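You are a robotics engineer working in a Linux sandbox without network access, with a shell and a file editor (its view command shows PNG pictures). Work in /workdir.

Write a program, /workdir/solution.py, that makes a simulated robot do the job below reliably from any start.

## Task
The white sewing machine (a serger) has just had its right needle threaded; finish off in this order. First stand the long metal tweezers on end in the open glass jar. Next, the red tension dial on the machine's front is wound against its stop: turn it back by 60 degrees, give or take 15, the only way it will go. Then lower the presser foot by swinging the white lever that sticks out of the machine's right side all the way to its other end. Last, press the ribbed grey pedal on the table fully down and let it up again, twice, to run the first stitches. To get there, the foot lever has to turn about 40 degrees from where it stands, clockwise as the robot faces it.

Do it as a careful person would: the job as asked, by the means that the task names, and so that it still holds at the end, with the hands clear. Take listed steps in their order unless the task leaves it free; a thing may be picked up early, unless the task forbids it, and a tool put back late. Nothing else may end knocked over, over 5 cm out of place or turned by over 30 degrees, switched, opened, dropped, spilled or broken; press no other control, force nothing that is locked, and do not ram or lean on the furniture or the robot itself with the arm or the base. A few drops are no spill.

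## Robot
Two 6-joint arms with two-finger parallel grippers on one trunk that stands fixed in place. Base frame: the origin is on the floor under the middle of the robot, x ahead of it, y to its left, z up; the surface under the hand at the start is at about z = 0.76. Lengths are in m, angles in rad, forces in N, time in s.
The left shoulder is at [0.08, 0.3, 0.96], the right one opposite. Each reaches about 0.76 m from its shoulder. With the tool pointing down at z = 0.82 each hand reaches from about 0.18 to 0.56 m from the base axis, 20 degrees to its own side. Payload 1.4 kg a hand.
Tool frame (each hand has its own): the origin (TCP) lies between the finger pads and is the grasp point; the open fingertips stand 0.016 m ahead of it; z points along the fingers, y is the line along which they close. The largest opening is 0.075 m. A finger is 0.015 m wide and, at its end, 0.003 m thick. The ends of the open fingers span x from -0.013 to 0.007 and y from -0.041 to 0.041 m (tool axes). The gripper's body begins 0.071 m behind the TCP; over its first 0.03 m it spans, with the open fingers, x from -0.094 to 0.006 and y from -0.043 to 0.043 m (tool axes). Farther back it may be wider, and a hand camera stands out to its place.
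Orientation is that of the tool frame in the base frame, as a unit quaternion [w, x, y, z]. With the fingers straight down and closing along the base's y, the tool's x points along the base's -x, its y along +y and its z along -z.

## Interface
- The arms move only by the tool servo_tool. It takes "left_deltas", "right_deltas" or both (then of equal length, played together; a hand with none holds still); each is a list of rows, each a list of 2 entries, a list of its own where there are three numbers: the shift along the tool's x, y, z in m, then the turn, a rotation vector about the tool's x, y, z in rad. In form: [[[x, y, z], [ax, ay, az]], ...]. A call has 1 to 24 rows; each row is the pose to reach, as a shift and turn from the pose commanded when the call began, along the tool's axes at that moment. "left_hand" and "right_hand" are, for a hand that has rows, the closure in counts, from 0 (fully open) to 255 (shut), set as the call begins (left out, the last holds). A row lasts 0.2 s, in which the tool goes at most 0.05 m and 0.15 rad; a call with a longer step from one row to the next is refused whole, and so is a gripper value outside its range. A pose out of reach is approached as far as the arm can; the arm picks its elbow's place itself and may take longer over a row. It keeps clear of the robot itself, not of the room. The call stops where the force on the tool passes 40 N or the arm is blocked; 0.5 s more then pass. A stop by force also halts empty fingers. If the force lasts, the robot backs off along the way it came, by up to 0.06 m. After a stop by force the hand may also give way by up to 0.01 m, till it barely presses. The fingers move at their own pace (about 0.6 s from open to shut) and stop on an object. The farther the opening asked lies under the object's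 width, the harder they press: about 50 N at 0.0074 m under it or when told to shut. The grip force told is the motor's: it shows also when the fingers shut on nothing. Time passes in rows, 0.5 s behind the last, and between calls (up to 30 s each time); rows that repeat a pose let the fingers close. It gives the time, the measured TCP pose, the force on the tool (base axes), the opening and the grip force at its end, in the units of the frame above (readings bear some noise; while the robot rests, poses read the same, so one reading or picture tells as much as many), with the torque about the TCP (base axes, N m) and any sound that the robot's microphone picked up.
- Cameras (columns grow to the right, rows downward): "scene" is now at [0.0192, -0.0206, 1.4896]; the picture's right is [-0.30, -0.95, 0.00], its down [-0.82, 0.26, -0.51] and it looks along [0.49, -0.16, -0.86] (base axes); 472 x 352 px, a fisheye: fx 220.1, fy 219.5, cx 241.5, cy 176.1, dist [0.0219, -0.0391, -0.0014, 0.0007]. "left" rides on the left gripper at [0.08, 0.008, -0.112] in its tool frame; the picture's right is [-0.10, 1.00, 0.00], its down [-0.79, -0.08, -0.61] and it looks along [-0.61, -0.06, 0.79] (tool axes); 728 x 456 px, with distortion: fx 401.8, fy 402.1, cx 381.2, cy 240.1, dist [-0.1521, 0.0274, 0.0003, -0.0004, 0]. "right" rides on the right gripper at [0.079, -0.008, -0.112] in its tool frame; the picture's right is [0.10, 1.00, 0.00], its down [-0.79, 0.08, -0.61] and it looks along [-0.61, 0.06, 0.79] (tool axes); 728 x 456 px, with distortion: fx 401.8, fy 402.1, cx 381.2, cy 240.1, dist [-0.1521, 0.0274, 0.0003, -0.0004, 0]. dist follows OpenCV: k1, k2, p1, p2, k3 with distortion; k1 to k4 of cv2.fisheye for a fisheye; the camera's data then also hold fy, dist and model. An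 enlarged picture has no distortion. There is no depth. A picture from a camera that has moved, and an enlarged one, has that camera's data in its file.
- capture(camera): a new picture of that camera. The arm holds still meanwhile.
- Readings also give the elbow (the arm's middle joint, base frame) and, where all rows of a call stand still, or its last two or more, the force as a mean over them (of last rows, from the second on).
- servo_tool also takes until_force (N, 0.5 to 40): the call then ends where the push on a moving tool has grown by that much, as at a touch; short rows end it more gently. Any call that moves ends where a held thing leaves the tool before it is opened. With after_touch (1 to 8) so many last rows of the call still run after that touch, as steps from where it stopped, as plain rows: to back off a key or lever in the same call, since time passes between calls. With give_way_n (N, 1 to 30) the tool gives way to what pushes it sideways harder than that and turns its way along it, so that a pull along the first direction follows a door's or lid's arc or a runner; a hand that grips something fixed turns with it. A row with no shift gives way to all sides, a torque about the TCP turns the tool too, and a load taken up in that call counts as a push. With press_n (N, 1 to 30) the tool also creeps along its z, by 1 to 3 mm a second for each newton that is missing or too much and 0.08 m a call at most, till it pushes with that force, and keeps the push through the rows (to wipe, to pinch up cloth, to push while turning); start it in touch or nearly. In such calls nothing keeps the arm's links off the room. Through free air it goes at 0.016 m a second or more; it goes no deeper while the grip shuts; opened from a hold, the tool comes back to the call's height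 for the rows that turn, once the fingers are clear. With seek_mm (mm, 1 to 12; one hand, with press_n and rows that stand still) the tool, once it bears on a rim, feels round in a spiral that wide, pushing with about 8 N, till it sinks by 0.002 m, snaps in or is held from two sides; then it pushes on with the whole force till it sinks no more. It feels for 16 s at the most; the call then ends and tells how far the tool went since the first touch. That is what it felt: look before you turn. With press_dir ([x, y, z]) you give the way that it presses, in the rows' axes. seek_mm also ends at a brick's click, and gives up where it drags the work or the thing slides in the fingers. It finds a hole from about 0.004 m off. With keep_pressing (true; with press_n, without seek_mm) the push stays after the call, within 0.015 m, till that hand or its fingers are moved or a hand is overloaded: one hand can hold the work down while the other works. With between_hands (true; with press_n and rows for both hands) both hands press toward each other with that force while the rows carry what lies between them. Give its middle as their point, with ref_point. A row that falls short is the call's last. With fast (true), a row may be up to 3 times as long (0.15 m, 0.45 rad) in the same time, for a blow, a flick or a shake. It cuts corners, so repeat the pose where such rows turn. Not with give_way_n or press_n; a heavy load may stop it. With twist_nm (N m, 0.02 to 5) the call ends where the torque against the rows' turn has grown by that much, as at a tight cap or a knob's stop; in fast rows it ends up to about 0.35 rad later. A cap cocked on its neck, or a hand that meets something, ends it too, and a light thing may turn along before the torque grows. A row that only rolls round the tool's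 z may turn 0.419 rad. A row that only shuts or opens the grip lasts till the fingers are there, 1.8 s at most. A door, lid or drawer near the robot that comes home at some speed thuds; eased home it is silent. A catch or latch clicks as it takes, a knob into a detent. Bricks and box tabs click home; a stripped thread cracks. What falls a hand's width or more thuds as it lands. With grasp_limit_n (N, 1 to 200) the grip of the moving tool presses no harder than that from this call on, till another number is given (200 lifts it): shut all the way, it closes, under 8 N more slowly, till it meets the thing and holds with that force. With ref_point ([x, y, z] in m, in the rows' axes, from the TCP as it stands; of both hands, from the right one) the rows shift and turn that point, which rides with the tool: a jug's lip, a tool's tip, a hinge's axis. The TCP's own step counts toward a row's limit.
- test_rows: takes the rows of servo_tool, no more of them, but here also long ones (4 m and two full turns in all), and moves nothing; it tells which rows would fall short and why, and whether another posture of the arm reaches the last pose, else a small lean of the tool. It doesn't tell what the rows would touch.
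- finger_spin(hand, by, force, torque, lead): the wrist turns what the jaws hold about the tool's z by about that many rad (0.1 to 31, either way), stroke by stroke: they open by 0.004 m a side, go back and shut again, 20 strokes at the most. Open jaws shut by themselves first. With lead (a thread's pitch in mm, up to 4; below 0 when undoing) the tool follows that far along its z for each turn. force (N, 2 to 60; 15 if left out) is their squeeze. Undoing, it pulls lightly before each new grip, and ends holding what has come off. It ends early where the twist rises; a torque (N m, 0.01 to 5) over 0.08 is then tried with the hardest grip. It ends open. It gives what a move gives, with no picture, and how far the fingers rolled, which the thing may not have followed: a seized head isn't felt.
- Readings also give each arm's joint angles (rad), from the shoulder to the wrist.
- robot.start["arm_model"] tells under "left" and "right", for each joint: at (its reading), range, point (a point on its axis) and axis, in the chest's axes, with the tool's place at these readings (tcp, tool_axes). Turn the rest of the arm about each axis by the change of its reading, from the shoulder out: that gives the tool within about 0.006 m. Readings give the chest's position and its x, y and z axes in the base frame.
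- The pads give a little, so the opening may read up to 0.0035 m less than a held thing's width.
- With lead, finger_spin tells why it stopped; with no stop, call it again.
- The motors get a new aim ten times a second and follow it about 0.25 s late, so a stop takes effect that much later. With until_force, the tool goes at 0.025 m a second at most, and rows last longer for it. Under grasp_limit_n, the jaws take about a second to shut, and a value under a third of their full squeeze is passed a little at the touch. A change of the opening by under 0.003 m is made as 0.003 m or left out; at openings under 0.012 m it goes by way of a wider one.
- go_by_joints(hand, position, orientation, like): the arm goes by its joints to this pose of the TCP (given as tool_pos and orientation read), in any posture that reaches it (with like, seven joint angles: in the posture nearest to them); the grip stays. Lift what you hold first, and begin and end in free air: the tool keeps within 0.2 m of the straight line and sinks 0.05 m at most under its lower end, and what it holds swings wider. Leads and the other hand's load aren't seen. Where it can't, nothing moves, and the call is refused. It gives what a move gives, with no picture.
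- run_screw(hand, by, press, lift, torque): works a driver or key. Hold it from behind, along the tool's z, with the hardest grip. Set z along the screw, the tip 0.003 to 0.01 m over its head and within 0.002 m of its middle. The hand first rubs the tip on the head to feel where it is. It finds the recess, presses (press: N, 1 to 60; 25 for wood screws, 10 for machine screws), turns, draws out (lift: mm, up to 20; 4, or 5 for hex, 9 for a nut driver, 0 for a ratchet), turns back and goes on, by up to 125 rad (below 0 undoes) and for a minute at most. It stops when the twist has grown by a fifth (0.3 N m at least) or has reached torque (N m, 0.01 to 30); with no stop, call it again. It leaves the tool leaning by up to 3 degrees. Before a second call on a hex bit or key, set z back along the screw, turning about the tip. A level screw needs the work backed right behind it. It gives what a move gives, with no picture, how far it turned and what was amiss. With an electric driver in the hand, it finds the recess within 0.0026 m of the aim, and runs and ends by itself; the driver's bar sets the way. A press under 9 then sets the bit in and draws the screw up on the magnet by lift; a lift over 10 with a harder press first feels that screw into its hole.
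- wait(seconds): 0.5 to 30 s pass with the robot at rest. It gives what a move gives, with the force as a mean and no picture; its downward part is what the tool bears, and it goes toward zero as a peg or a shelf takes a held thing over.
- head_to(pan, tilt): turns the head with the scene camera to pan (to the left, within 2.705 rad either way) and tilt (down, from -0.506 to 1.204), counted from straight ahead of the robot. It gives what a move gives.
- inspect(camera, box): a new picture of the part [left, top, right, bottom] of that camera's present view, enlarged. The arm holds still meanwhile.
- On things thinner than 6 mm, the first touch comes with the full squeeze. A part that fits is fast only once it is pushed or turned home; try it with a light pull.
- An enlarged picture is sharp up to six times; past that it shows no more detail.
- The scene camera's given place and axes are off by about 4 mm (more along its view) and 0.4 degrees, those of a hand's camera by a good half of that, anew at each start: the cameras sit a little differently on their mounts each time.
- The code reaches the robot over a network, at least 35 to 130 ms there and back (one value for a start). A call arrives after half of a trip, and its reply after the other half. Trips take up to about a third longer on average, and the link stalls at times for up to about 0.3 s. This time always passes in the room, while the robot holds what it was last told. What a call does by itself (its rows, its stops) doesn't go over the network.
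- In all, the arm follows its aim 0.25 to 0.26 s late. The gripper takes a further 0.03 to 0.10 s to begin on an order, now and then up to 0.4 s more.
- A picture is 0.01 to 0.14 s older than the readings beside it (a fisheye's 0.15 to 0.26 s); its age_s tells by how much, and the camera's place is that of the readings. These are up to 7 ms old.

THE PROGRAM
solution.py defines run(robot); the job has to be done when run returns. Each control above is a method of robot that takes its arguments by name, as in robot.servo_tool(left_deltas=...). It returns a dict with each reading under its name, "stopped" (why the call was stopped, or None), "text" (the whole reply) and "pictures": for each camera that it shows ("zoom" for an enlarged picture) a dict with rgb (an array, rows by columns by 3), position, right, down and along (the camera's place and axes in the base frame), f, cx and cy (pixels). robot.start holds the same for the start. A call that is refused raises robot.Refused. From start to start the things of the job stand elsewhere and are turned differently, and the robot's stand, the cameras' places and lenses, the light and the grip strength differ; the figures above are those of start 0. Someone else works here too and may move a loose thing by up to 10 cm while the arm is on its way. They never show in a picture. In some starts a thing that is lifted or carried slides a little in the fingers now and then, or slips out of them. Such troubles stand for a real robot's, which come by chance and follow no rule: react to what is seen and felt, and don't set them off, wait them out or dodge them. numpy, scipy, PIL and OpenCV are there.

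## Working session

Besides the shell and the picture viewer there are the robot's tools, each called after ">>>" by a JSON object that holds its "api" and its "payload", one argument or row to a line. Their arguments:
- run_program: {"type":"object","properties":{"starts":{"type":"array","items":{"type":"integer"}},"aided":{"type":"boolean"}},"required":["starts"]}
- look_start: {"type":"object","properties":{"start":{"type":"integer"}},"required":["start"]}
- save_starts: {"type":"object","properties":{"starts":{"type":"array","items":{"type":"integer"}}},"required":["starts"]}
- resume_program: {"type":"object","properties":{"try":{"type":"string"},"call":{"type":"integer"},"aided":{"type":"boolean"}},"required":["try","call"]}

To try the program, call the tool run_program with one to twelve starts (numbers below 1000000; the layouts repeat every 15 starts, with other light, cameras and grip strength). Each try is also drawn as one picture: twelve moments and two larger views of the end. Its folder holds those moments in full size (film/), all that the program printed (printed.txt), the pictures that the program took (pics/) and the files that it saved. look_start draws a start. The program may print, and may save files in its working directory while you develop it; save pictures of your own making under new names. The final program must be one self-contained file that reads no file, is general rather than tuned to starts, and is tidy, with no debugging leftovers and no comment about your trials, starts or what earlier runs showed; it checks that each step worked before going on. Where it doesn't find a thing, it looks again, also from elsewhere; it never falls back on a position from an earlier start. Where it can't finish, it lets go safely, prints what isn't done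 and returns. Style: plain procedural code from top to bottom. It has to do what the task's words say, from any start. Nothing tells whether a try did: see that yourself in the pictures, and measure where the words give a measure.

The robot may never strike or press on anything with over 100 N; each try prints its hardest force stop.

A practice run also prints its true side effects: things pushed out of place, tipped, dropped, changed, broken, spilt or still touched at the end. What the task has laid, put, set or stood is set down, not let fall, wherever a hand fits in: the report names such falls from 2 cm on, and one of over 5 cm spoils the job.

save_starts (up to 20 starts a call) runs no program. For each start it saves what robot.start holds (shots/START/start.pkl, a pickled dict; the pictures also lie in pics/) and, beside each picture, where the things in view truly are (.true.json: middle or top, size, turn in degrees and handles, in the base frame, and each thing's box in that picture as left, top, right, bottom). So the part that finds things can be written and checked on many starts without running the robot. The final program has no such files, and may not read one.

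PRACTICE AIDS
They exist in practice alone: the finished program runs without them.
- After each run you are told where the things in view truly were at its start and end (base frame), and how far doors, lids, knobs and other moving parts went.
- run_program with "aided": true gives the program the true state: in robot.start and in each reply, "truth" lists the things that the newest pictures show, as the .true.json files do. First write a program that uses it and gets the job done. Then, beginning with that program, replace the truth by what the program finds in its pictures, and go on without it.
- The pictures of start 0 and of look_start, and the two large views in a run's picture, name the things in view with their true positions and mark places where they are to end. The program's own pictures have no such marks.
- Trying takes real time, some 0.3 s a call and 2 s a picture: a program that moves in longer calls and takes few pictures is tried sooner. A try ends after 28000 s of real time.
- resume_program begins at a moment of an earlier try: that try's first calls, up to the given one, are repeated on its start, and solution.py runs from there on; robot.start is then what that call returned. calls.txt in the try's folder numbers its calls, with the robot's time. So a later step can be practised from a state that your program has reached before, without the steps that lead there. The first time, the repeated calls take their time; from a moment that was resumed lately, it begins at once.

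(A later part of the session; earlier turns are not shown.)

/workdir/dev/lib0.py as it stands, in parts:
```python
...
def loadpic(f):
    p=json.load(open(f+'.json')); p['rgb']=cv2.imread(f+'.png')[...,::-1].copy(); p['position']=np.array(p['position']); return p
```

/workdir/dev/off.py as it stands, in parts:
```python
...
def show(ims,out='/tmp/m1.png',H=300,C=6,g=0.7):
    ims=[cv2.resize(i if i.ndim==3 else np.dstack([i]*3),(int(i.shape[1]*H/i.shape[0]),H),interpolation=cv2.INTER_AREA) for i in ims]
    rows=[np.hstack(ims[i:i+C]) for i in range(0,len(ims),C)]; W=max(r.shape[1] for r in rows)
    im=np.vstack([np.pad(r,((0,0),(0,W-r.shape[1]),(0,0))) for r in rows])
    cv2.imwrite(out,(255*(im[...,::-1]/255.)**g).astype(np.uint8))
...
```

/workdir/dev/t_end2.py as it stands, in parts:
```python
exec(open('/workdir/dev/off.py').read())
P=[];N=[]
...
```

>>> {"api": "run_program", "payload": {
  "starts": [51,52,53,54,55,56,57,58,59,60,61,62]
}}

```text
start 51: the program ran to its end; ended at 842 s after 568 calls; force stops 0; side effects: tension green was changed; picture: runs/029_start51/film.png
truly, at the start (base frame, m): tweezers middle [0.348, -0.201, 0.764], turned 37.0 degrees; button jar middle [0.311, 0.059, 0.809], turned 40.0 degrees; pedal middle [0.542, -0.35, 0.797], turned to -0.0 degrees (shut 0.0, open 12.0); tweezer leg middle [0.345, -0.21, 0.764], turned to -0.0 degrees (shut 0.0, open 5.0); foot control middle [0.542, -0.35, 0.769], turned -90.0 degrees; woven swatch middle [0.54, 0.269, 0.761], its own corners [[0.474, 0.309, 0.761], [0.48, 0.224, 0.761], [0.605, 0.23, 0.761], [0.599, 0.314, 0.761]], 100% lying open; woven swatch middle [0.545, 0.384, 0.761], its own corners [[0.486, 0.433, 0.761], [0.479, 0.349, 0.761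], [0.603, 0.335, 0.761], [0.61, 0.419, 0.761]], 100% lying open; jersey swatch middle [0.54, 0.494, 0.76], its own corners [[0.475, 0.535, 0.76], [0.479, 0.45, 0.76], [0.604, 0.454, 0.76], [0.6, 0.538, 0.76]], 100% lying open; front cover middle [0.617, -0.18, 0.786], turned to 90.0 degrees (shut 0.0, open 90.0); serger plug middle [0.535, -0.535, 0.801], turned -90.0 degrees; lint brush middle [0.671, 0.369, 0.765], turned -85.0 degrees; pin dish middle [0.695, 0.222, 0.771], turned -90.0 degrees; fabric offcut middle [0.545, 0.572, 0.761], its own corners [[0.497, 0.582, 0.761], [0.501, 0.558, 0.761], [0.593, 0.563, 0.761], [0.588, 0.588, 0.761]], 100% lying open; threading lever middle [0.696, -0.15, 0.823], turned to -0.0 degrees (shut 0.0, open 80.0); needle pack middle [0.735, 0.3, 0.763], turned -96.0 degrees; fabric offcut middle [0.544, 0.611, 0.761], its own corners [[0.5, 0.633, 0.761], [0.498, 0.609, 0.761], [0.588, 0.591, 0.761], [0.59, 0.615, 0.761]], 100% lying open
truly, at the end (base frame, m): tweezers middle [0.304, 0.06, 0.83], turned 145.0 degrees; button jar middle [0.311, 0.059, 0.809], turned 40.0 degrees; foot lever middle [0.762, -0.271, 0.928], turned to -8.0 degrees (shut -8.0, open 36.0); pedal middle [0.542, -0.35, 0.797], turned to -0.0 degrees (shut 0.0, open 12.0)
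truly, parts that move: pedal turns from 0 (shut) to 12 (open) degrees: -0 at the start, -0 to 12 on the way, -0 at the end; tweezer leg turns from 0 (shut) to 5 (open) degrees: -0 at the start, -0 to 4.6 on the way, -0 at the end; front cover turns from 0 (shut) to 90 (open) degrees: 90 at the start, 90 to 90 on the way, 90 at the end; threading lever turns from 0 (shut) to 80 (open) degrees: -0 at the start, -0 to -0 on the way, -0 at the end; looper fine-tuning knob turns from -90 (shut) to 50 (open) degrees: -0 at the start, -0 to -0 on the way, -0 at the end; feed dog slides from -3 (shut) to 3 (open) mm: 0 at the start, 0 to 0 on the way, 0 at the end; needle bar slides from 0 (shut) to 25 (open) mm: 0 at the start, 0 to 0 on the way, 0 at the end; presser foot slides from -1 (shut) to 5 (open) mm: 5 at the start, 5 to 5 on the way, 5 at the end
Trouble at the step 'stand the tweezers in the jar': the tweezers aren't seen in the jar.
Trouble at the step 'stand the tweezers in the jar': the tweezers can't be found.

start 52: the program ran to its end; ended at 344 s after 279 calls; force stops 0; side effects: none; picture: runs/029_start52/film.png
truly, at the start (base frame, m): tweezers middle [0.269, -0.26, 0.764], turned 133.0 degrees; button jar middle [0.245, -0.032, 0.809], turned 2.0 degrees; foot lever middle [0.662, -0.208, 0.951], turned to 36.0 degrees (shut -8.0, open 36.0); pedal middle [0.442, -0.3, 0.797], turned to -0.0 degrees (shut 0.0, open 12.0); foot control middle [0.442, -0.3, 0.769], turned -90.0 degrees; woven swatch middle [0.44, 0.319, 0.761], its own corners [[0.374, 0.359, 0.761], [0.38, 0.274, 0.761], [0.505, 0.28, 0.761], [0.499, 0.364, 0.761]], 100% lying open; tweezer leg middle [0.278, -0.262, 0.764], turned to -0.0 degrees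 (shut 0.0, open 5.0); woven swatch middle [0.445, 0.434, 0.761], its own corners [[0.386, 0.483, 0.761], [0.379, 0.399, 0.761], [0.503, 0.385, 0.761], [0.51, 0.469, 0.761]], 100% lying open; serger plug middle [0.435, -0.485, 0.801], turned -90.0 degrees; pin dish middle [0.595, 0.272, 0.771], turned -90.0 degrees; front cover middle [0.517, -0.13, 0.786], turned to 90.0 degrees (shut 0.0, open 90.0); lint brush middle [0.571, 0.419, 0.765], turned -85.0 degrees; needle pack middle [0.635, 0.35, 0.763], turned -96.0 degrees; serger cord middle [0.644, -0.36, 0.792]; jersey swatch middle [0.44, 0.544, 0.76], its own corners [[0.375, 0.585, 0.76], [0.379, 0.5, 0.76], [0.504, 0.504, 0.76], [0.5, 0.588, 0.76]], 100% lying open; foot control cord middle [0.667, -0.288, 0.788]
truly, at the end (base frame, m): button jar middle [0.245, -0.032, 0.809], turned 2.0 degrees; foot lever middle [0.662, -0.221, 0.928], turned to -8.0 degrees (shut -8.0, open 36.0); pedal middle [0.442, -0.3, 0.797], turned to -0.0 degrees (shut 0.0, open 12.0)
truly, parts that move: foot lever turns from -8 (shut) to 36 (open) degrees: 36 at the start, -8 to 36 on the way, -8 at the end; pedal turns from 0 (shut) to 12 (open) degrees: -0 at the start, -0 to 12 on the way, -0 at the end; tweezer leg turns from 0 (shut) to 5 (open) degrees: -0 at the start, -0 to 4.6 on the way, -0 at the end; front cover turns from 0 (shut) to 90 (open) degrees: 90 at the start, 90 to 90 on the way, 90 at the end; threading lever turns from 0 (shut) to 80 (open) degrees: -0 at the start, -0 to -0 on the way, -0 at the end; looper fine-tuning knob turns from -90 (shut) to 50 (open) degrees: -0 at the start, -0 to -0 on the way, 0 at the end; feed dog slides from -3 (shut) to 3 (open) mm: 0 at the start, 0 to 0 on the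 way, 0 at the end; presser foot slides from -1 (shut) to 5 (open) mm: 5 at the start, -1.1 to 5 on the way, -1.1 at the end

start 53: the program ran to its end; ended at 324 s after 272 calls; force stops 0; side effects: none; picture: runs/029_start53/film.png
truly, at the start (base frame, m): tweezers middle [0.257, -0.29, 0.764], turned -134.0 degrees; button jar middle [0.35, -0.09, 0.809], turned 61.0 degrees; foot lever middle [0.662, -0.158, 0.951], turned to 36.0 degrees (shut -8.0, open 36.0); pedal middle [0.442, -0.25, 0.797], turned to -0.0 degrees (shut 0.0, open 12.0); foot control middle [0.442, -0.25, 0.769], turned -90.0 degrees; woven swatch middle [0.44, 0.369, 0.761], its own corners [[0.374, 0.409, 0.761], [0.38, 0.324, 0.761], [0.505, 0.33, 0.761], [0.499, 0.414, 0.761]], 100% lying open; serger plug middle [0.435, -0.435, 0.801], turned -90.0 degrees; tweezer leg middle [0.258, -0.281, 0.764], turned to -0.0 degrees (shut 0.0, open 5.0); woven swatch middle [0.445, 0.484, 0.761], its own corners [[0.386, 0.533, 0.761], [0.379, 0.449, 0.761], [0.503, 0.435, 0.761], [0.51, 0.519, 0.761]], 100% lying open; pin dish middle [0.595, 0.322, 0.771], turned -90.0 degrees; serger cord middle [0.644, -0.31, 0.792]; front cover middle [0.517, -0.08, 0.786], turned to 90.0 degrees (shut 0.0, open 90.0); lint brush middle [0.571, 0.469, 0.765], turned -85.0 degrees; needle pack middle [0.635, 0.4, 0.763], turned -96.0 degrees; foot control cord middle [0.667, -0.238, 0.788]; thread cone middle [0.662, -0.429, 0.84], turned -20.0 degrees
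truly, at the end (base frame, m): button jar middle [0.35, -0.09, 0.809], turned 61.0 degrees; foot lever middle [0.662, -0.171, 0.928], turned to -8.0 degrees (shut -8.0, open 36.0); pedal middle [0.442, -0.25, 0.797], turned to -0.0 degrees (shut 0.0, open 12.0)
truly, parts that move: foot lever turns from -8 (shut) to 36 (open) degrees: 36 at the start, -8 to 36 on the way, -8 at the end; pedal turns from 0 (shut) to 12 (open) degrees: -0 at the start, -0 to 12 on the way, -0 at the end; tweezer leg turns from 0 (shut) to 5 (open) degrees: -0 at the start, -0 to 4.6 on the way, -0 at the end; front cover turns from 0 (shut) to 90 (open) degrees: 90 at the start, 90 to 90 on the way, 90 at the end; looper air button slides from 0 (shut) to 2 (open) mm: -0 at the start, -0 to -0 on the way, -0 at the end; threading lever turns from 0 (shut) to 80 (open) degrees: -0 at the start, -0 to -0 on the way, -0 at the end; looper fine-tuning knob turns from -90 (shut) to 50 (open) degrees: -0 at the start, -0 to -0 on the way, 0 at the end; red tension dial turns from -60 (shut) to 60 (open) degrees: -60 at the start, -60 to -0.2 on the way, -0.2 at the end

start 54: the program ran to its end; ended at 320 s after 275 calls; force stops 0; side effects: none; picture: runs/029_start54/film.png
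truly, at the start (base frame, m): tweezers middle [0.302, -0.257, 0.764], turned -126.0 degrees; button jar middle [0.353, -0.055, 0.809], turned -30.0 degrees; foot lever middle [0.662, -0.158, 0.951], turned to 36.0 degrees (shut -8.0, open 36.0); pedal middle [0.442, -0.25, 0.797], turned to -0.0 degrees (shut 0.0, open 12.0); foot control middle [0.442, -0.25, 0.769], turned -90.0 degrees; woven swatch middle [0.44, 0.369, 0.761], its own corners [[0.374, 0.409, 0.761], [0.38, 0.324, 0.761], [0.505, 0.33, 0.761], [0.499, 0.414, 0.761]], 100% lying open; serger plug middle [0.435, -0.435, 0.801], turned -90.0 degrees; tweezer leg middle [0.302, -0.247, 0.764], turned to -0.0 degrees (shut 0.0, open 5.0); woven swatch middle [0.445, 0.484, 0.761], its own corners [[0.386, 0.533, 0.761], [0.379, 0.449, 0.761], [0.503, 0.435, 0.761], [0.51, 0.519, 0.761]], 100% lying open; pin dish middle [0.595, 0.322, 0.771], turned -90.0 degrees; serger cord middle [0.644, -0.31, 0.792]; lint brush middle [0.571, 0.469, 0.765], turned -85.0 degrees; front cover middle [0.517, -0.08, 0.786], turned to 90.0 degrees (shut 0.0, open 90.0); needle pack middle [0.635, 0.4, 0.763], turned -96.0 degrees; foot control cord middle [0.667, -0.238, 0.788]; glass-head pin middle [0.685, 0.238, 0.798], turned -103.0 degrees
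truly, at the end (base frame, m): button jar middle [0.353, -0.055, 0.809], turned -30.0 degrees; foot lever middle [0.662, -0.171, 0.928], turned to -8.0 degrees (shut -8.0, open 36.0); pedal middle [0.442, -0.25, 0.797], turned to -0.0 degrees (shut 0.0, open 12.0)
truly, parts that move: foot lever turns from -8 (shut) to 36 (open) degrees: 36 at the start, -8 to 36 on the way, -8 at the end; pedal turns from 0 (shut) to 12 (open) degrees: -0 at the start, -0 to 12 on the way, -0 at the end; tweezer leg turns from 0 (shut) to 5 (open) degrees: -0 at the start, -0 to 4.6 on the way, -0 at the end; front cover turns from 0 (shut) to 90 (open) degrees: 90 at the start, 90 to 90 on the way, 90 at the end; looper air button slides from 0 (shut) to 2 (open) mm: -0 at the start, -0 to -0 on the way, -0 at the end; threading lever turns from 0 (shut) to 80 (open) degrees: -0 at the start, -0 to -0 on the way, -0 at the end; looper fine-tuning knob turns from -90 (shut) to 50 (open) degrees: -0 at the start, -0 to -0 on the way, -0 at the end; red tension dial turns from -60 (shut) to 60 (open) degrees: -60 at the start, -60 to -0.9 on the way, -0.9 at the end

start 55: the program ran to its end; ended at 343 s after 288 calls; force stops 0; side effects: none; picture: runs/029_start55/film.png
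truly, at the start (base frame, m): tweezers middle [0.255, -0.492, 0.764], turned -123.0 degrees; button jar middle [0.416, -0.25, 0.809], turned -31.0 degrees; foot lever middle [0.498, -0.721, 0.951], turned to 36.0 degrees (shut -8.0, open 36.0); pedal middle [0.277, -0.631, 0.797], turned to -0.0 degrees (shut 0.0, open 12.0); foot control middle [0.278, -0.631, 0.769], turned -135.0 degrees; serger plug middle [0.141, -0.757, 0.801], turned -135.0 degrees; tweezer leg middle [0.254, -0.483, 0.764], turned to -0.0 degrees (shut 0.0, open 5.0); front cover middle [0.45, -0.564, 0.786], turned to 90.0 degrees (shut 0.0, open 90.0); serger cord middle [0.378, -0.816, 0.792]; thread cone middle [0.306, -0.912, 0.84], turned -65.0 degrees; cherry board top [0.311, -0.86, 0.782], turned -135.0 degrees; handwheel middle [0.557, -0.762, 0.875], turned to 0.0 degrees (shut 0.0, open 360.0); thread cone middle [0.398, -0.946, 0.84], turned -135.0 degrees; serger middle [0.596, -0.67, 1.005], turned -135.0 degrees
truly, at the end (base frame, m): button jar middle [0.416, -0.25, 0.809], turned -31.0 degrees; pedal middle [0.277, -0.631, 0.797], turned to -0.0 degrees (shut 0.0, open 12.0)
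truly, parts that move: foot lever turns from -8 (shut) to 36 (open) degrees: 36 at the start, -8 to 36 on the way, -8 at the end; pedal turns from 0 (shut) to 12 (open) degrees: -0 at the start, -0 to 12 on the way, -0 at the end; tweezer leg turns from 0 (shut) to 5 (open) degrees: -0 at the start, -0 to 4.6 on the way, -0 at the end; front cover turns from 0 (shut) to 90 (open) degrees: 90 at the start, 90 to 90 on the way, 90 at the end; handwheel turns from 0 (shut) to 360 (open) degrees: 0 at the start, 0 to 0 on the way, 0 at the end; red tension dial turns from -60 (shut) to 60 (open) degrees: -60 at the start, -60 to 0.3 on the way, 0.2 at the end; green tension dial turns from -60 (shut) to 60 (open) degrees: -0 at the start, -0 to -0 on the way, -0 at the end; yellow tension dial turns from -60 (shut) to 60 (open) degrees: -0 at the start, -0 to -0 on the way, -0 at the end

start 56: the program ran to its end; ended at 336 s after 287 calls; force stops 0; side effects: none; picture: runs/029_start56/film.png
truly, at the start (base frame, m): tweezers middle [0.419, -0.196, 0.764], turned 29.0 degrees; button jar middle [0.425, -0.034, 0.809], turned -81.0 degrees; foot lever middle [0.762, -0.258, 0.951], turned to 36.0 degrees (shut -8.0, open 36.0); pedal middle [0.542, -0.35, 0.797], turned to -0.0 degrees (shut 0.0, open 12.0); tweezer leg middle [0.415, -0.205, 0.764], turned to -0.0 degrees (shut 0.0, open 5.0); foot control middle [0.542, -0.35, 0.769], turned -90.0 degrees; woven swatch middle [0.54, 0.269, 0.761], its own corners [[0.474, 0.309, 0.761], [0.48, 0.224, 0.761], [0.605, 0.23, 0.761], [0.599, 0.314, 0.761]], 100% lying open; woven swatch middle [0.545, 0.384, 0.761], its own corners [[0.486, 0.433, 0.761], [0.479, 0.349, 0.761], [0.603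, 0.335, 0.761], [0.61, 0.419, 0.761]], 100% lying open; front cover middle [0.617, -0.18, 0.786], turned to 90.0 degrees (shut 0.0, open 90.0); jersey swatch middle [0.54, 0.494, 0.76], its own corners [[0.475, 0.535, 0.76], [0.479, 0.45, 0.76], [0.604, 0.454, 0.76], [0.6, 0.538, 0.76]], 100% lying open; serger plug middle [0.535, -0.535, 0.801], turned -90.0 degrees; lint brush middle [0.671, 0.369, 0.765], turned -85.0 degrees; pin dish middle [0.695, 0.222, 0.771], turned -90.0 degrees; fabric offcut middle [0.545, 0.572, 0.761], its own corners [[0.497, 0.582, 0.761], [0.501, 0.558, 0.761], [0.593, 0.563, 0.761], [0.588, 0.588, 0.761]], 100% lying open; looper air button middle [0.714, -0.185, 0.86], slid to -0.0 (shut 0.0, open 0.002); threading lever middle [0.696, -0.15, 0.823], turned to -0.0 degrees (shut 0.0, open 80.0)
truly, at the end (base frame, m): button jar middle [0.425, -0.034, 0.809], turned -81.0 degrees; foot lever middle [0.762, -0.271, 0.928], turned to -8.0 degrees (shut -8.0, open 36.0); pedal middle [0.542, -0.35, 0.797], turned to -0.0 degrees (shut 0.0, open 12.0)
truly, parts that move: foot lever turns from -8 (shut) to 36 (open) degrees: 36 at the start, -8 to 36 on the way, -8 at the end; pedal turns from 0 (shut) to 12 (open) degrees: -0 at the start, -0 to 12 on the way, -0 at the end; tweezer leg turns from 0 (shut) to 5 (open) degrees: -0 at the start, -0 to 4.6 on the way, -0 at the end; front cover turns from 0 (shut) to 90 (open) degrees: 90 at the start, 90 to 90 on the way, 90 at the end; looper air button slides from 0 (shut) to 2 (open) mm: -0 at the start, -0 to -0 on the way, -0 at the end; threading lever turns from 0 (shut) to 80 (open) degrees: -0 at the start, -0 to -0 on the way, -0 at the end; looper fine-tuning knob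 turns from -90 (shut) to 50 (open) degrees: -0 at the start, -0 to -0 on the way, 0 at the end; feed dog slides from -3 (shut) to 3 (open) mm: 0 at the start, 0 to 0 on the way, 0 at the end

start 57: the program ran to its end; ended at 407 s after 330 calls; force stops 0; side effects: none; picture: runs/029_start57/film.png
truly, at the start (base frame, m): button jar middle [0.349, -0.081, 0.809], turned -129.0 degrees; foot lever middle [0.712, -0.258, 0.951], turned to 36.0 degrees (shut -8.0, open 36.0); pedal middle [0.492, -0.35, 0.797], turned to -0.0 degrees (shut 0.0, open 12.0); foot control middle [0.492, -0.35, 0.769], turned -90.0 degrees; woven swatch middle [0.49, 0.269, 0.761], its own corners [[0.424, 0.309, 0.761], [0.43, 0.224, 0.761], [0.555, 0.23, 0.761], [0.549, 0.314, 0.761]], 100% lying open; woven swatch middle [0.495, 0.384, 0.761], its own corners [[0.436, 0.433, 0.761], [0.429, 0.349, 0.761], [0.553, 0.335, 0.761], [0.56, 0.419, 0.761]], 100% lying open; front cover middle [0.567, -0.18, 0.786], turned to 90.0 degrees (shut 0.0, open 90.0); jersey swatch middle [0.49, 0.494, 0.76], its own corners [[0.425, 0.535, 0.76], [0.429, 0.45, 0.76], [0.554, 0.454, 0.76], [0.55, 0.538, 0.76]], 100% lying open; serger plug middle [0.485, -0.535, 0.801], turned -90.0 degrees; lint brush middle [0.621, 0.369, 0.765], turned -85.0 degrees; pin dish middle [0.645, 0.222, 0.771], turned -90.0 degrees; threading lever middle [0.646, -0.15, 0.823], turned to -0.0 degrees (shut 0.0, open 80.0); needle pack middle [0.685, 0.3, 0.763], turned -96.0 degrees; fabric offcut middle [0.495, 0.572, 0.761], its own corners [[0.447, 0.582, 0.761], [0.451, 0.558, 0.761], [0.543, 0.563, 0.761], [0.538, 0.588, 0.761]], 100% lying open; needle pack middle [0.689, 0.355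, 0.763], turned -89.0 degrees; serger cord middle [0.694, -0.41, 0.792]
truly, at the end (base frame, m): button jar middle [0.349, -0.081, 0.809], turned -129.0 degrees; red tension dial middle [0.641, -0.122, 1.026], turned to -2.5 degrees (shut -60.0, open 60.0); foot lever middle [0.712, -0.271, 0.928], turned to -8.0 degrees (shut -8.0, open 36.0); pedal middle [0.492, -0.35, 0.797], turned to -0.0 degrees (shut 0.0, open 12.0)
truly, parts that move: foot lever turns from -8 (shut) to 36 (open) degrees: 36 at the start, -8 to 36 on the way, -8 at the end; pedal turns from 0 (shut) to 12 (open) degrees: -0 at the start, -0 to 12 on the way, -0 at the end; front cover turns from 0 (shut) to 90 (open) degrees: 90 at the start, 90 to 90 on the way, 90 at the end; threading lever turns from 0 (shut) to 80 (open) degrees: -0 at the start, -0 to -0 on the way, -0 at the end; differential feed dial turns from -60 (shut) to 60 (open) degrees: 0 at the start, 0 to 0 on the way, 0 at the end; looper fine-tuning knob turns from -90 (shut) to 50 (open) degrees: -0 at the start, -0 to -0 on the way, -0 at the end; feed dog slides from -3 (shut) to 3 (open) mm: 0 at the start, 0 to 0 on the way, 0 at the end; needle bar slides from 0 (shut) to 25 (open) mm: 0 at the start, 0 to 0 on the way, 0 at the end

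start 58: the program ran to its end; ended at 323 s after 266 calls; force stops 0; side effects: none; picture: runs/029_start58/film.png
truly, at the start (base frame, m): tweezers middle [0.42, 0.02, 0.764], turned 45.0 degrees; button jar middle [0.245, 0.196, 0.809], turned 107.0 degrees; pedal middle [0.525, 0.171, 0.797], turned to -0.0 degrees (shut 0.0, open 12.0); front cover middle [0.458, 0.344, 0.786], turned to 90.0 degrees (shut 0.0, open 90.0); threading lever middle [0.492, 0.421, 0.823], turned to -0.0 degrees (shut 0.0, open 80.0); looper fine-tuning knob middle [0.519, 0.469, 0.878], turned to -0.0 degrees (shut -90.0, open 50.0); foot control middle [0.525, 0.171, 0.769], turned -45.0 degrees; serger middle [0.564, 0.49, 1.005], turned -45.0 degrees; foot control cord middle [0.676, 0.339, 0.788]; tweezer leg middle [0.419, 0.01, 0.764], turned to -0.0 degrees (shut 0.0, open 5.0); serger cord middle [0.71, 0.272, 0.792]; serger plug middle [0.651, 0.035, 0.801], turned -45.0 degrees; cherry board top [0.754, 0.205, 0.782], turned -45.0 degrees; thread cone middle [0.806, 0.2, 0.84], turned 25.0 degrees; thread cone middle [0.795, 0.463, 0.849], turned 75.0 degrees; pin dish middle [0.228, 0.684, 0.771], turned -45.0 degrees
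truly, at the end (base frame, m): button jar middle [0.245, 0.196, 0.809], turned 107.0 degrees; foot lever middle [0.624, 0.383, 0.928], turned to -8.0 degrees (shut -8.0, open 36.0); pedal middle [0.525, 0.171, 0.797], turned to -0.0 degrees (shut 0.0, open 12.0)
truly, parts that move: pedal turns from 0 (shut) to 12 (open) degrees: -0 at the start, -0 to 12 on the way, -0 at the end; front cover turns from 0 (shut) to 90 (open) degrees: 90 at the start, 90 to 90 on the way, 90 at the end; threading lever turns from 0 (shut) to 80 (open) degrees: -0 at the start, -0 to -0 on the way, -0 at the end; looper fine-tuning knob turns from -90 (shut) to 50 (open) degrees: -0 at the start, -0 to -0 on the way, -0 at the end; tweezer leg turns from 0 (shut) to 5 (open) degrees: -0 at the start, -0 to 4.6 on the way, -0 at the end; foot lever turns from -8 (shut) to 36 (open) degrees: 36 at the start, -8 to 36 on the way, -8 at the end; red tension dial turns from -60 (shut) to 60 (open) degrees: -60 at the start, -60 to -0.8 on the way, -0.8 at the end; green tension dial turns from -60 (shut) to 60 (open) degrees: -0 at the start, -0 to -0 on the way, -0 at the end

start 59: the program ran to its end; ended at 339 s after 279 calls; force stops 0; side effects: none; picture: runs/029_start59/film.png
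truly, at the start (base frame, m): tweezers middle [0.421, -0.192, 0.764], turned 69.0 degrees; button jar middle [0.282, -0.102, 0.809], turned -73.0 degrees; foot lever middle [0.762, -0.208, 0.951], turned to 36.0 degrees (shut -8.0, open 36.0); pedal middle [0.542, -0.3, 0.797], turned to -0.0 degrees (shut 0.0, open 12.0); tweezer leg middle [0.424, -0.201, 0.764], turned to -0.0 degrees (shut 0.0, open 5.0); foot control middle [0.542, -0.3, 0.769], turned -90.0 degrees; woven swatch middle [0.54, 0.319, 0.761], its own corners [[0.474, 0.359, 0.761], [0.48, 0.274, 0.761], [0.605, 0.28, 0.761], [0.599, 0.364, 0.761]], 100% lying open; woven swatch middle [0.545, 0.434, 0.761], its own corners [[0.486, 0.483, 0.761], [0.479, 0.399, 0.761], [0.603, 0.385, 0.761], [0.61, 0.469, 0.761]], 100% lying open; serger plug middle [0.535, -0.485, 0.801], turned -90.0 degrees; front cover middle [0.617, -0.13, 0.786], turned to 90.0 degrees (shut 0.0, open 90.0); jersey swatch middle [0.54, 0.544, 0.76], its own corners [[0.475, 0.585, 0.76], [0.479, 0.5, 0.76], [0.604, 0.504, 0.76], [0.6, 0.588, 0.76]], 100% lying open; pin dish middle [0.695, 0.272, 0.771], turned -90.0 degrees; lint brush middle [0.671, 0.419, 0.765], turned -85.0 degrees; looper air button middle [0.714, -0.135, 0.86], slid to -0.0 (shut 0.0, open 0.002); threading lever middle [0.696, -0.1, 0.823], turned to -0.0 degrees (shut 0.0, open 80.0); needle pack middle [0.735, 0.35, 0.763], turned -96.0 degrees
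truly, at the end (base frame, m): button jar middle [0.282, -0.102, 0.809], turned -73.0 degrees; foot lever middle [0.762, -0.221, 0.928], turned to -8.0 degrees (shut -8.0, open 36.0); pedal middle [0.542, -0.3, 0.797], turned to -0.0 degrees (shut 0.0, open 12.0)
truly, parts that move: foot lever turns from -8 (shut) to 36 (open) degrees: 36 at the start, -8 to 36 on the way, -8 at the end; pedal turns from 0 (shut) to 12 (open) degrees: -0 at the start, -0 to 12 on the way, -0 at the end; tweezer leg turns from 0 (shut) to 5 (open) degrees: -0 at the start, -0 to 4.6 on the way, -0 at the end; front cover turns from 0 (shut) to 90 (open) degrees: 90 at the start, 90 to 90 on the way, 90 at the end; looper air button slides from 0 (shut) to 2 (open) mm: -0 at the start, -0 to -0 on the way, -0 at the end; threading lever turns from 0 (shut) to 80 (open) degrees: -0 at the start, -0 to -0 on the way, -0 at the end; stitch length dial turns from -60 (shut) to 60 (open) degrees: 0 at the start, 0 to 0 on the way, 0 at the end; looper fine-tuning knob turns from -90 (shut) to 50 (open) degrees: -0 at the start, -0 to -0 on the way, -0 at the end

start 60: the program ran to its end; ended at 334 s after 277 calls; force stops 0; side effects: none; picture: runs/029_start60/film.png
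truly, at the start (base frame, m): tweezers middle [0.293, -0.105, 0.764], turned 79.0 degrees; button jar middle [0.255, 0.153, 0.809], turned -68.0 degrees; foot lever middle [0.662, -0.158, 0.951], turned to 36.0 degrees (shut -8.0, open 36.0); pedal middle [0.442, -0.25, 0.797], turned to -0.0 degrees (shut 0.0, open 12.0); foot control middle [0.442, -0.25, 0.769], turned -90.0 degrees; woven swatch middle [0.44, 0.369, 0.761], its own corners [[0.374, 0.409, 0.761], [0.38, 0.324, 0.761], [0.505, 0.33, 0.761], [0.499, 0.414, 0.761]], 100% lying open; serger plug middle [0.435, -0.435, 0.801], turned -90.0 degrees; woven swatch middle [0.445, 0.484, 0.761], its own corners [[0.386, 0.533, 0.761], [0.379, 0.449, 0.761], [0.503, 0.435, 0.761], [0.51, 0.519, 0.761]], 100% lying open; pin dish middle [0.595, 0.322, 0.771], turned -90.0 degrees; tweezer leg middle [0.297, -0.114, 0.764], turned to -0.0 degrees (shut 0.0, open 5.0); serger cord middle [0.644, -0.31, 0.792]; front cover middle [0.517, -0.08, 0.786], turned to 90.0 degrees (shut 0.0, open 90.0); lint brush middle [0.571, 0.469, 0.765], turned -85.0 degrees; needle pack middle [0.635, 0.4, 0.763], turned -96.0 degrees; foot control cord middle [0.667, -0.238, 0.788]; thread cone middle [0.662, -0.429, 0.84], turned -20.0 degrees
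truly, at the end (base frame, m): button jar middle [0.255, 0.153, 0.809], turned -68.0 degrees; foot lever middle [0.662, -0.171, 0.928], turned to -8.0 degrees (shut -8.0, open 36.0); pedal middle [0.442, -0.25, 0.797], turned to -0.0 degrees (shut 0.0, open 12.0)
truly, parts that move: foot lever turns from -8 (shut) to 36 (open) degrees: 36 at the start, -8 to 36 on the way, -8 at the end; pedal turns from 0 (shut) to 12 (open) degrees: -0 at the start, -0 to 12 on the way, -0 at the end; tweezer leg turns from 0 (shut) to 5 (open) degrees: -0 at the start, -0 to 4.6 on the way, -0 at the end; front cover turns from 0 (shut) to 90 (open) degrees: 90 at the start, 90 to 90 on the way, 90 at the end; looper air button slides from 0 (shut) to 2 (open) mm: -0 at the start, -0 to -0 on the way, -0 at the end; stitch length dial turns from -60 (shut) to 60 (open) degrees: 0 at the start, 0 to 0 on the way, -0 at the end; threading lever turns from 0 (shut) to 80 (open) degrees: -0 at the start, -0 to -0 on the way, -0 at the end; looper fine-tuning knob turns from -90 (shut) to 50 (open) degrees: -0 at the start, -0 to -0 on the way, 0 at the end

start 61: the program ran to its end; ended at 320 s after 264 calls; force stops 0; side effects: none; picture: runs/029_start61/film.png
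truly, at the start (base frame, m): button jar middle [0.263, -0.118, 0.809], turned 39.0 degrees; foot lever middle [0.662, -0.258, 0.951], turned to 36.0 degrees (shut -8.0, open 36.0); pedal middle [0.442, -0.35, 0.797], turned to -0.0 degrees (shut 0.0, open 12.0); foot control middle [0.442, -0.35, 0.769], turned -90.0 degrees; woven swatch middle [0.44, 0.269, 0.761], its own corners [[0.374, 0.309, 0.761], [0.38, 0.224, 0.761], [0.505, 0.23, 0.761], [0.499, 0.314, 0.761]], 100% lying open; woven swatch middle [0.445, 0.384, 0.761], its own corners [[0.386, 0.433, 0.761], [0.379, 0.349, 0.761], [0.503, 0.335, 0.761], [0.51, 0.419, 0.761]], 100% lying open; front cover middle [0.517, -0.18, 0.786], turned to 90.0 degrees (shut 0.0, open 90.0); lint brush middle [0.571, 0.369, 0.765], turned -85.0 degrees; jersey swatch middle [0.44, 0.494, 0.76], its own corners [[0.375, 0.535, 0.76], [0.379, 0.45, 0.76], [0.504, 0.454, 0.76], [0.5, 0.538, 0.76]], 100% lying open; pin dish middle [0.595, 0.222, 0.771], turned -90.0 degrees; serger plug middle [0.435, -0.535, 0.801], turned -90.0 degrees; tailors chalk middle [0.553, 0.485, 0.763], turned -90.0 degrees; needle pack middle [0.635, 0.3, 0.763], turned -96.0 degrees; needle pack middle [0.639, 0.355, 0.763], turned -89.0 degrees; differential feed dial middle [0.666, -0.239, 0.815], turned to 0.0 degrees (shut -60.0, open 60.0); serger cord middle [0.644, -0.41, 0.792]
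truly, at the end (base frame, m): button jar middle [0.263, -0.118, 0.809], turned 39.0 degrees; foot lever middle [0.662, -0.271, 0.928], turned to -8.0 degrees (shut -8.0, open 36.0); pedal middle [0.442, -0.35, 0.797], turned to -0.0 degrees (shut 0.0, open 12.0)
truly, parts that move: foot lever turns from -8 (shut) to 36 (open) degrees: 36 at the start, -8 to 36 on the way, -8 at the end; pedal turns from 0 (shut) to 12 (open) degrees: -0 at the start, -0 to 12 on the way, -0 at the end; front cover turns from 0 (shut) to 90 (open) degrees: 90 at the start, 90 to 90 on the way, 90 at the end; differential feed dial turns from -60 (shut) to 60 (open) degrees: 0 at the start, 0 to 0 on the way, 0 at the end; looper fine-tuning knob turns from -90 (shut) to 50 (open) degrees: -0 at the start, -0 to -0 on the way, 0 at the end; feed dog slides from -3 (shut) to 3 (open) mm: 0 at the start, 0 to 0 on the way, 0 at the end; needle bar slides from 0 (shut) to 25 (open) mm: 0 at the start, 0 to 0 on the way, 0 at the end; presser foot slides from -1 (shut) to 5 (open) mm: 5 at the start, 4.9 to 5 on the way, 4.9 at the end

start 62: the program ran to its end; ended at 330 s after 272 calls; force stops 0; side effects: none; picture: runs/029_start62/film.png
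truly, at the start (base frame, m): button jar middle [0.256, -0.054, 0.809], turned -169.0 degrees; foot lever middle [0.762, -0.258, 0.951], turned to 36.0 degrees (shut -8.0, open 36.0); pedal middle [0.542, -0.35, 0.797], turned to -0.0 degrees (shut 0.0, open 12.0); woven swatch middle [0.54, 0.269, 0.761], its own corners [[0.474, 0.309, 0.761], [0.48, 0.224, 0.761], [0.605, 0.23, 0.761], [0.599, 0.314, 0.761]], 100% lying open; foot control middle [0.542, -0.35, 0.769], turned -90.0 degrees; woven swatch middle [0.545, 0.384, 0.761], its own corners [[0.486, 0.433, 0.761], [0.479, 0.349, 0.761], [0.603, 0.335, 0.761], [0.61, 0.419, 0.761]], 100% lying open; front cover middle [0.617, -0.18, 0.786], turned to 90.0 degrees (shut 0.0, open 90.0); jersey swatch middle [0.54, 0.494, 0.76], its own corners [[0.475, 0.535, 0.76], [0.479, 0.45, 0.76], [0.604, 0.454, 0.76], [0.6, 0.538, 0.76]], 100% lying open; serger plug middle [0.535, -0.535, 0.801], turned -90.0 degrees; lint brush middle [0.671, 0.369, 0.765], turned -85.0 degrees; pin dish middle [0.695, 0.222, 0.771], turned -90.0 degrees; fabric offcut middle [0.545, 0.572, 0.761], its own corners [[0.497, 0.582, 0.761], [0.501, 0.558, 0.761], [0.593, 0.563, 0.761], [0.588, 0.588, 0.761]], 100% lying open; looper air button middle [0.714, -0.185, 0.86], slid to -0.0 (shut 0.0, open 0.002); threading lever middle [0.696, -0.15, 0.823], turned to -0.0 degrees (shut 0.0, open 80.0); needle pack middle [0.735, 0.3, 0.763], turned -96.0 degrees; needle pack middle [0.739, 0.355, 0.763], turned -89.0 degrees
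truly, at the end (base frame, m): button jar middle [0.256, -0.054, 0.809], turned -169.0 degrees; foot lever middle [0.762, -0.271, 0.928], turned to -8.0 degrees (shut -8.0, open 36.0); pedal middle [0.542, -0.35, 0.797], turned to -0.0 degrees (shut 0.0, open 12.0)
truly, parts that move: foot lever turns from -8 (shut) to 36 (open) degrees: 36 at the start, -8 to 36 on the way, -8 at the end; pedal turns from 0 (shut) to 12 (open) degrees: -0 at the start, -0 to 12 on the way, -0 at the end; front cover turns from 0 (shut) to 90 (open) degrees: 90 at the start, 90 to 90 on the way, 90 at the end; looper air button slides from 0 (shut) to 2 (open) mm: -0 at the start, -0 to -0 on the way, -0 at the end; threading lever turns from 0 (shut) to 80 (open) degrees: -0 at the start, -0 to -0 on the way, -0 at the end; feed dog slides from -3 (shut) to 3 (open) mm: 0 at the start, 0 to 0 on the way, 0 at the end; presser foot slides from -1 (shut) to 5 (open) mm: 5 at the start, 4.9 to 5 on the way, 4.9 at the end; red tension dial turns from -60 (shut) to 60 (open) degrees: -60 at the start, -60 to -0.2 on the way, -0.2 at the end
```

```bash
cd /workdir/runs/029_start51; ls; cat printed.txt; ls pics | grep -c png; head -c 1500 calls.txt; wc calls.txt; ls pics | grep zoom.png | tr '\n' ' '
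```

```text
calls.txt
film
film.png
pics
printed.txt
solution.py
Trouble at the step 'stand the tweezers in the jar': the tweezers aren't seen in the jar.
Trouble at the step 'stand the tweezers in the jar': the tweezers can't be found.
200
1 3.4 s servo_tool
2 6.8 s servo_tool
3 8.0 s head_to
4 9.1 s wait
5 9.2 s capture
6 9.3 s inspect
7 10.7 s head_to
8 11.7 s wait
9 11.8 s capture
10 11.9 s inspect
11 13.1 s head_to
12 14.1 s wait
13 14.2 s capture
14 14.3 s inspect
15 15.9 s head_to
16 17.0 s wait
17 17.1 s capture
18 17.2 s inspect
19 18.8 s head_to
20 19.9 s wait
21 20.0 s capture
22 20.1 s inspect
23 21.9 s head_to
24 23.0 s wait
25 23.0 s capture
26 23.1 s inspect
27 25.0 s head_to
28 26.1 s wait
29 26.2 s capture
30 26.3 s inspect
31 28.6 s head_to
32 29.6 s wait
33 29.7 s capture
34 29.8 s inspect
35 31.4 s head_to
36 32.5 s wait
37 32.5 s capture
38 32.6 s inspect
39 34.2 s head_to
40 35.3 s wait
41 35.4 s capture
42 35.5 s inspect
43 36.9 s head_to
44 38.0 s wait
45 38.1 s capture
46 38.2 s inspect
47 39.8 s head_to
48 40.9 s wait
49 41.0 s capture
50 41.1 s inspect
51 42.6 s head_to
52 43.6 s wait
53 43.7 s capture
54 43.8 s inspect
55 45.0 s head_to
56 46.1 s wait
57 46.2 s capture
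58 46.3 s inspect
59 48.2 s head_to
60 49.3 s wait
61 49.4 s capture
62 49.5 s inspect
63 56.8 s head_to
64 57.9 s wait
65 58.0 s capture
66 58.1 s inspect
67 65.1 s head_to
68 66.1 s wait
69 66.2 s capture
70 66.3 s inspect
71 71.0 s servo_tool
72 75.2 s servo_tool
73 76.2 s wait
74 76.3 s capture
75 76.4 s inspect
76 81.9 s servo_tool
77 83.1 s servo_tool
78 84.2 s wait
79 84.2 s capture
80 84.3 s inspect
81 89.5 s servo_tool
82 90.7 s wait
83 90.8 s capture
84 90.9 s inspect
85 94.6 s servo_tool
86 95.7 s wait
87 95.  568  2272 11538 calls.txt
007_zoom.png 011_zoom.png 015_zoom.png 019_zoom.png 023_zoom.png 027_zoom.png 031_zoom.png 035_zoom.png 039_zoom.png 043_zoom.png 047_zoom.png 051_zoom.png 055_zoom.png 059_zoom.png 063_zoom.png 068_zoom.png 073_zoom.png 079_zoom.png 085_zoom.png 090_zoom.png 095_zoom.png 100_zoom.png 106_zoom.png 111_zoom.png 117_zoom.png 122_zoom.png 129_zoom.png 152_zoom.png 160_zoom.png 165_zoom.png 185_zoom.png 189_zoom.png 193_zoom.png 197_zoom.png 201_zoom.png 205_zoom.png 209_zoom.png 213_zoom.png 217_zoom.png 221_zoom.png 225_zoom.png 229_zoom.png 233_zoom.png 237_zoom.png 241_zoom.png 245_zoom.png 249_zoom.png 253_zoom.png 257_zoom.png 261_zoom.png 266_zoom.png 272_zoom.png 276_zoom.png 281_zoom.png 286_zoom.png 290_zoom.png 294_zoom.png 298_zoom.png 304_zoom.png 308_zoom.png 313_zoom.png 318_zoom.png 324_zoom.png 329_zoom.png 334_zoom.png 339_zoom.png 345_zoom.png 349_zoom.png 354_zoom.png 361_zoom.png 365_zoom.png 373_zoom.png 377_zoom.png 382_zoom.png 387_zoom.png 392_zoom.png 397_zoom.png 402_zoom.png 409_zoom.png 413_zoom.png 421_zoom.png 426_zoom.png 430_zoom.png 436_zoom.png 440_zoom.png 445_zoom.png 449_zoom.png 457_zoom.png 461_zoom.png 467_zoom.png 471_zoom.png 475_zoom.png 482_zoom.png 494_zoom.png 517_zoom.png 546_zoom.png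 550_zoom.png 555_zoom.png 
```

View /workdir/runs/029_start51/film.png

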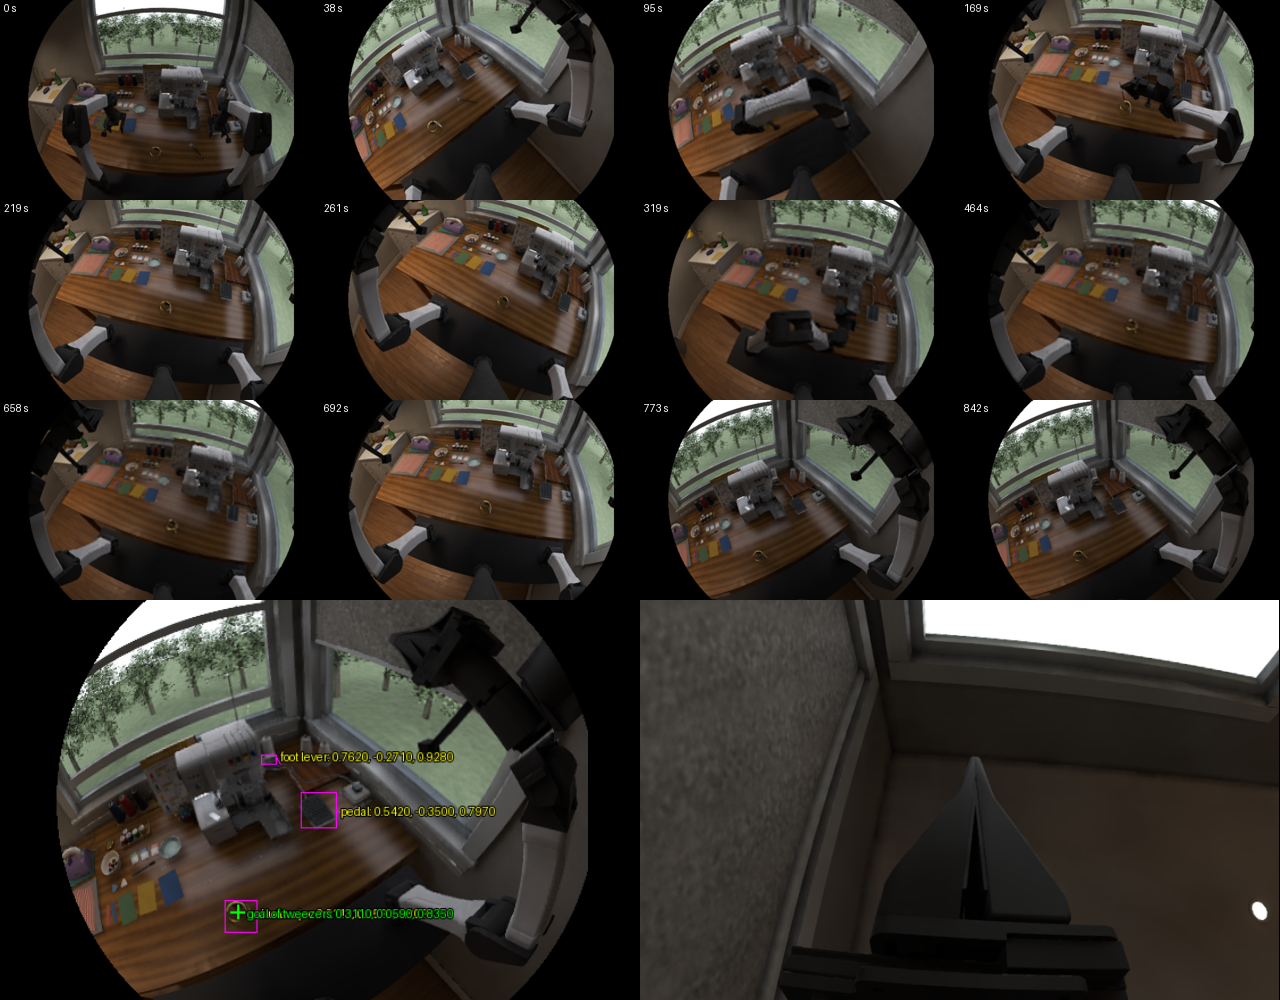

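```bash
cd /workdir; cat > /tmp/t.py <<'EOF'
exec(open('/workdir/dev/off.py').read())
D='/workdir/runs/029_start51/pics/'
ims=[]
for n in (43,47,51,152,160,165,185,189,193,197,201,205,467,471,475,482,494,517):
    p=loadpic(D+f'{n:03d}_zoom'); i=p['rgb'].copy(); cv2.putText(i,str(n),(5,40),0,1.3,(255,255,0),3); ims.append(i)
show(ims,H=260,C=6)
EOF
python3 /tmp/t.py; sed -n 460,520p runs/029_start51/calls.txt | tr '\n' ';'
```

```text
460 713.2 s servo_tool;461 714.3 s wait;462 714.4 s capture;463 714.5 s inspect;464 716.0 s servo_tool;465 717.0 s servo_tool;466 718.0 s servo_tool;467 718.8 s servo_tool;468 719.6 s servo_tool;469 721.0 s servo_tool;470 721.8 s servo_tool;471 722.6 s servo_tool;472 723.4 s servo_tool;473 724.1 s servo_tool;474 724.9 s servo_tool;475 725.7 s servo_tool;476 726.5 s servo_tool;477 728.3 s servo_tool;478 730.1 s servo_tool;479 731.7 s servo_tool;480 733.1 s servo_tool;481 734.2 s servo_tool;482 735.0 s servo_tool;483 736.1 s wait;484 736.2 s capture;485 736.3 s inspect;486 737.6 s servo_tool;487 740.8 s servo_tool;488 741.5 s servo_tool;489 742.3 s servo_tool;490 744.1 s servo_tool;491 746.1 s servo_tool;492 746.9 s servo_tool;493 748.1 s servo_tool;494 749.4 s servo_tool;495 750.5 s servo_tool;496 751.7 s servo_tool;497 752.9 s servo_tool;498 754.2 s servo_tool;499 755.4 s servo_tool;500 756.6 s servo_tool;501 757.8 s servo_tool;502 759.0 s servo_tool;503 760.1 s servo_tool;504 761.3 s servo_tool;505 763.0 s servo_tool;506 763.8 s servo_tool;507 764.8 s servo_tool;508 766.2 s servo_tool;509 770.0 s servo_tool;510 771.6 s head_to;511 772.7 s wait;512 772.7 s capture;513 772.8 s inspect;514 774.2 s head_to;515 775.3 s wait;516 775.4 s capture;517 775.5 s inspect;518 777.9 s servo_tool;519 781.9 s servo_tool;520 783.0 s wait;
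```

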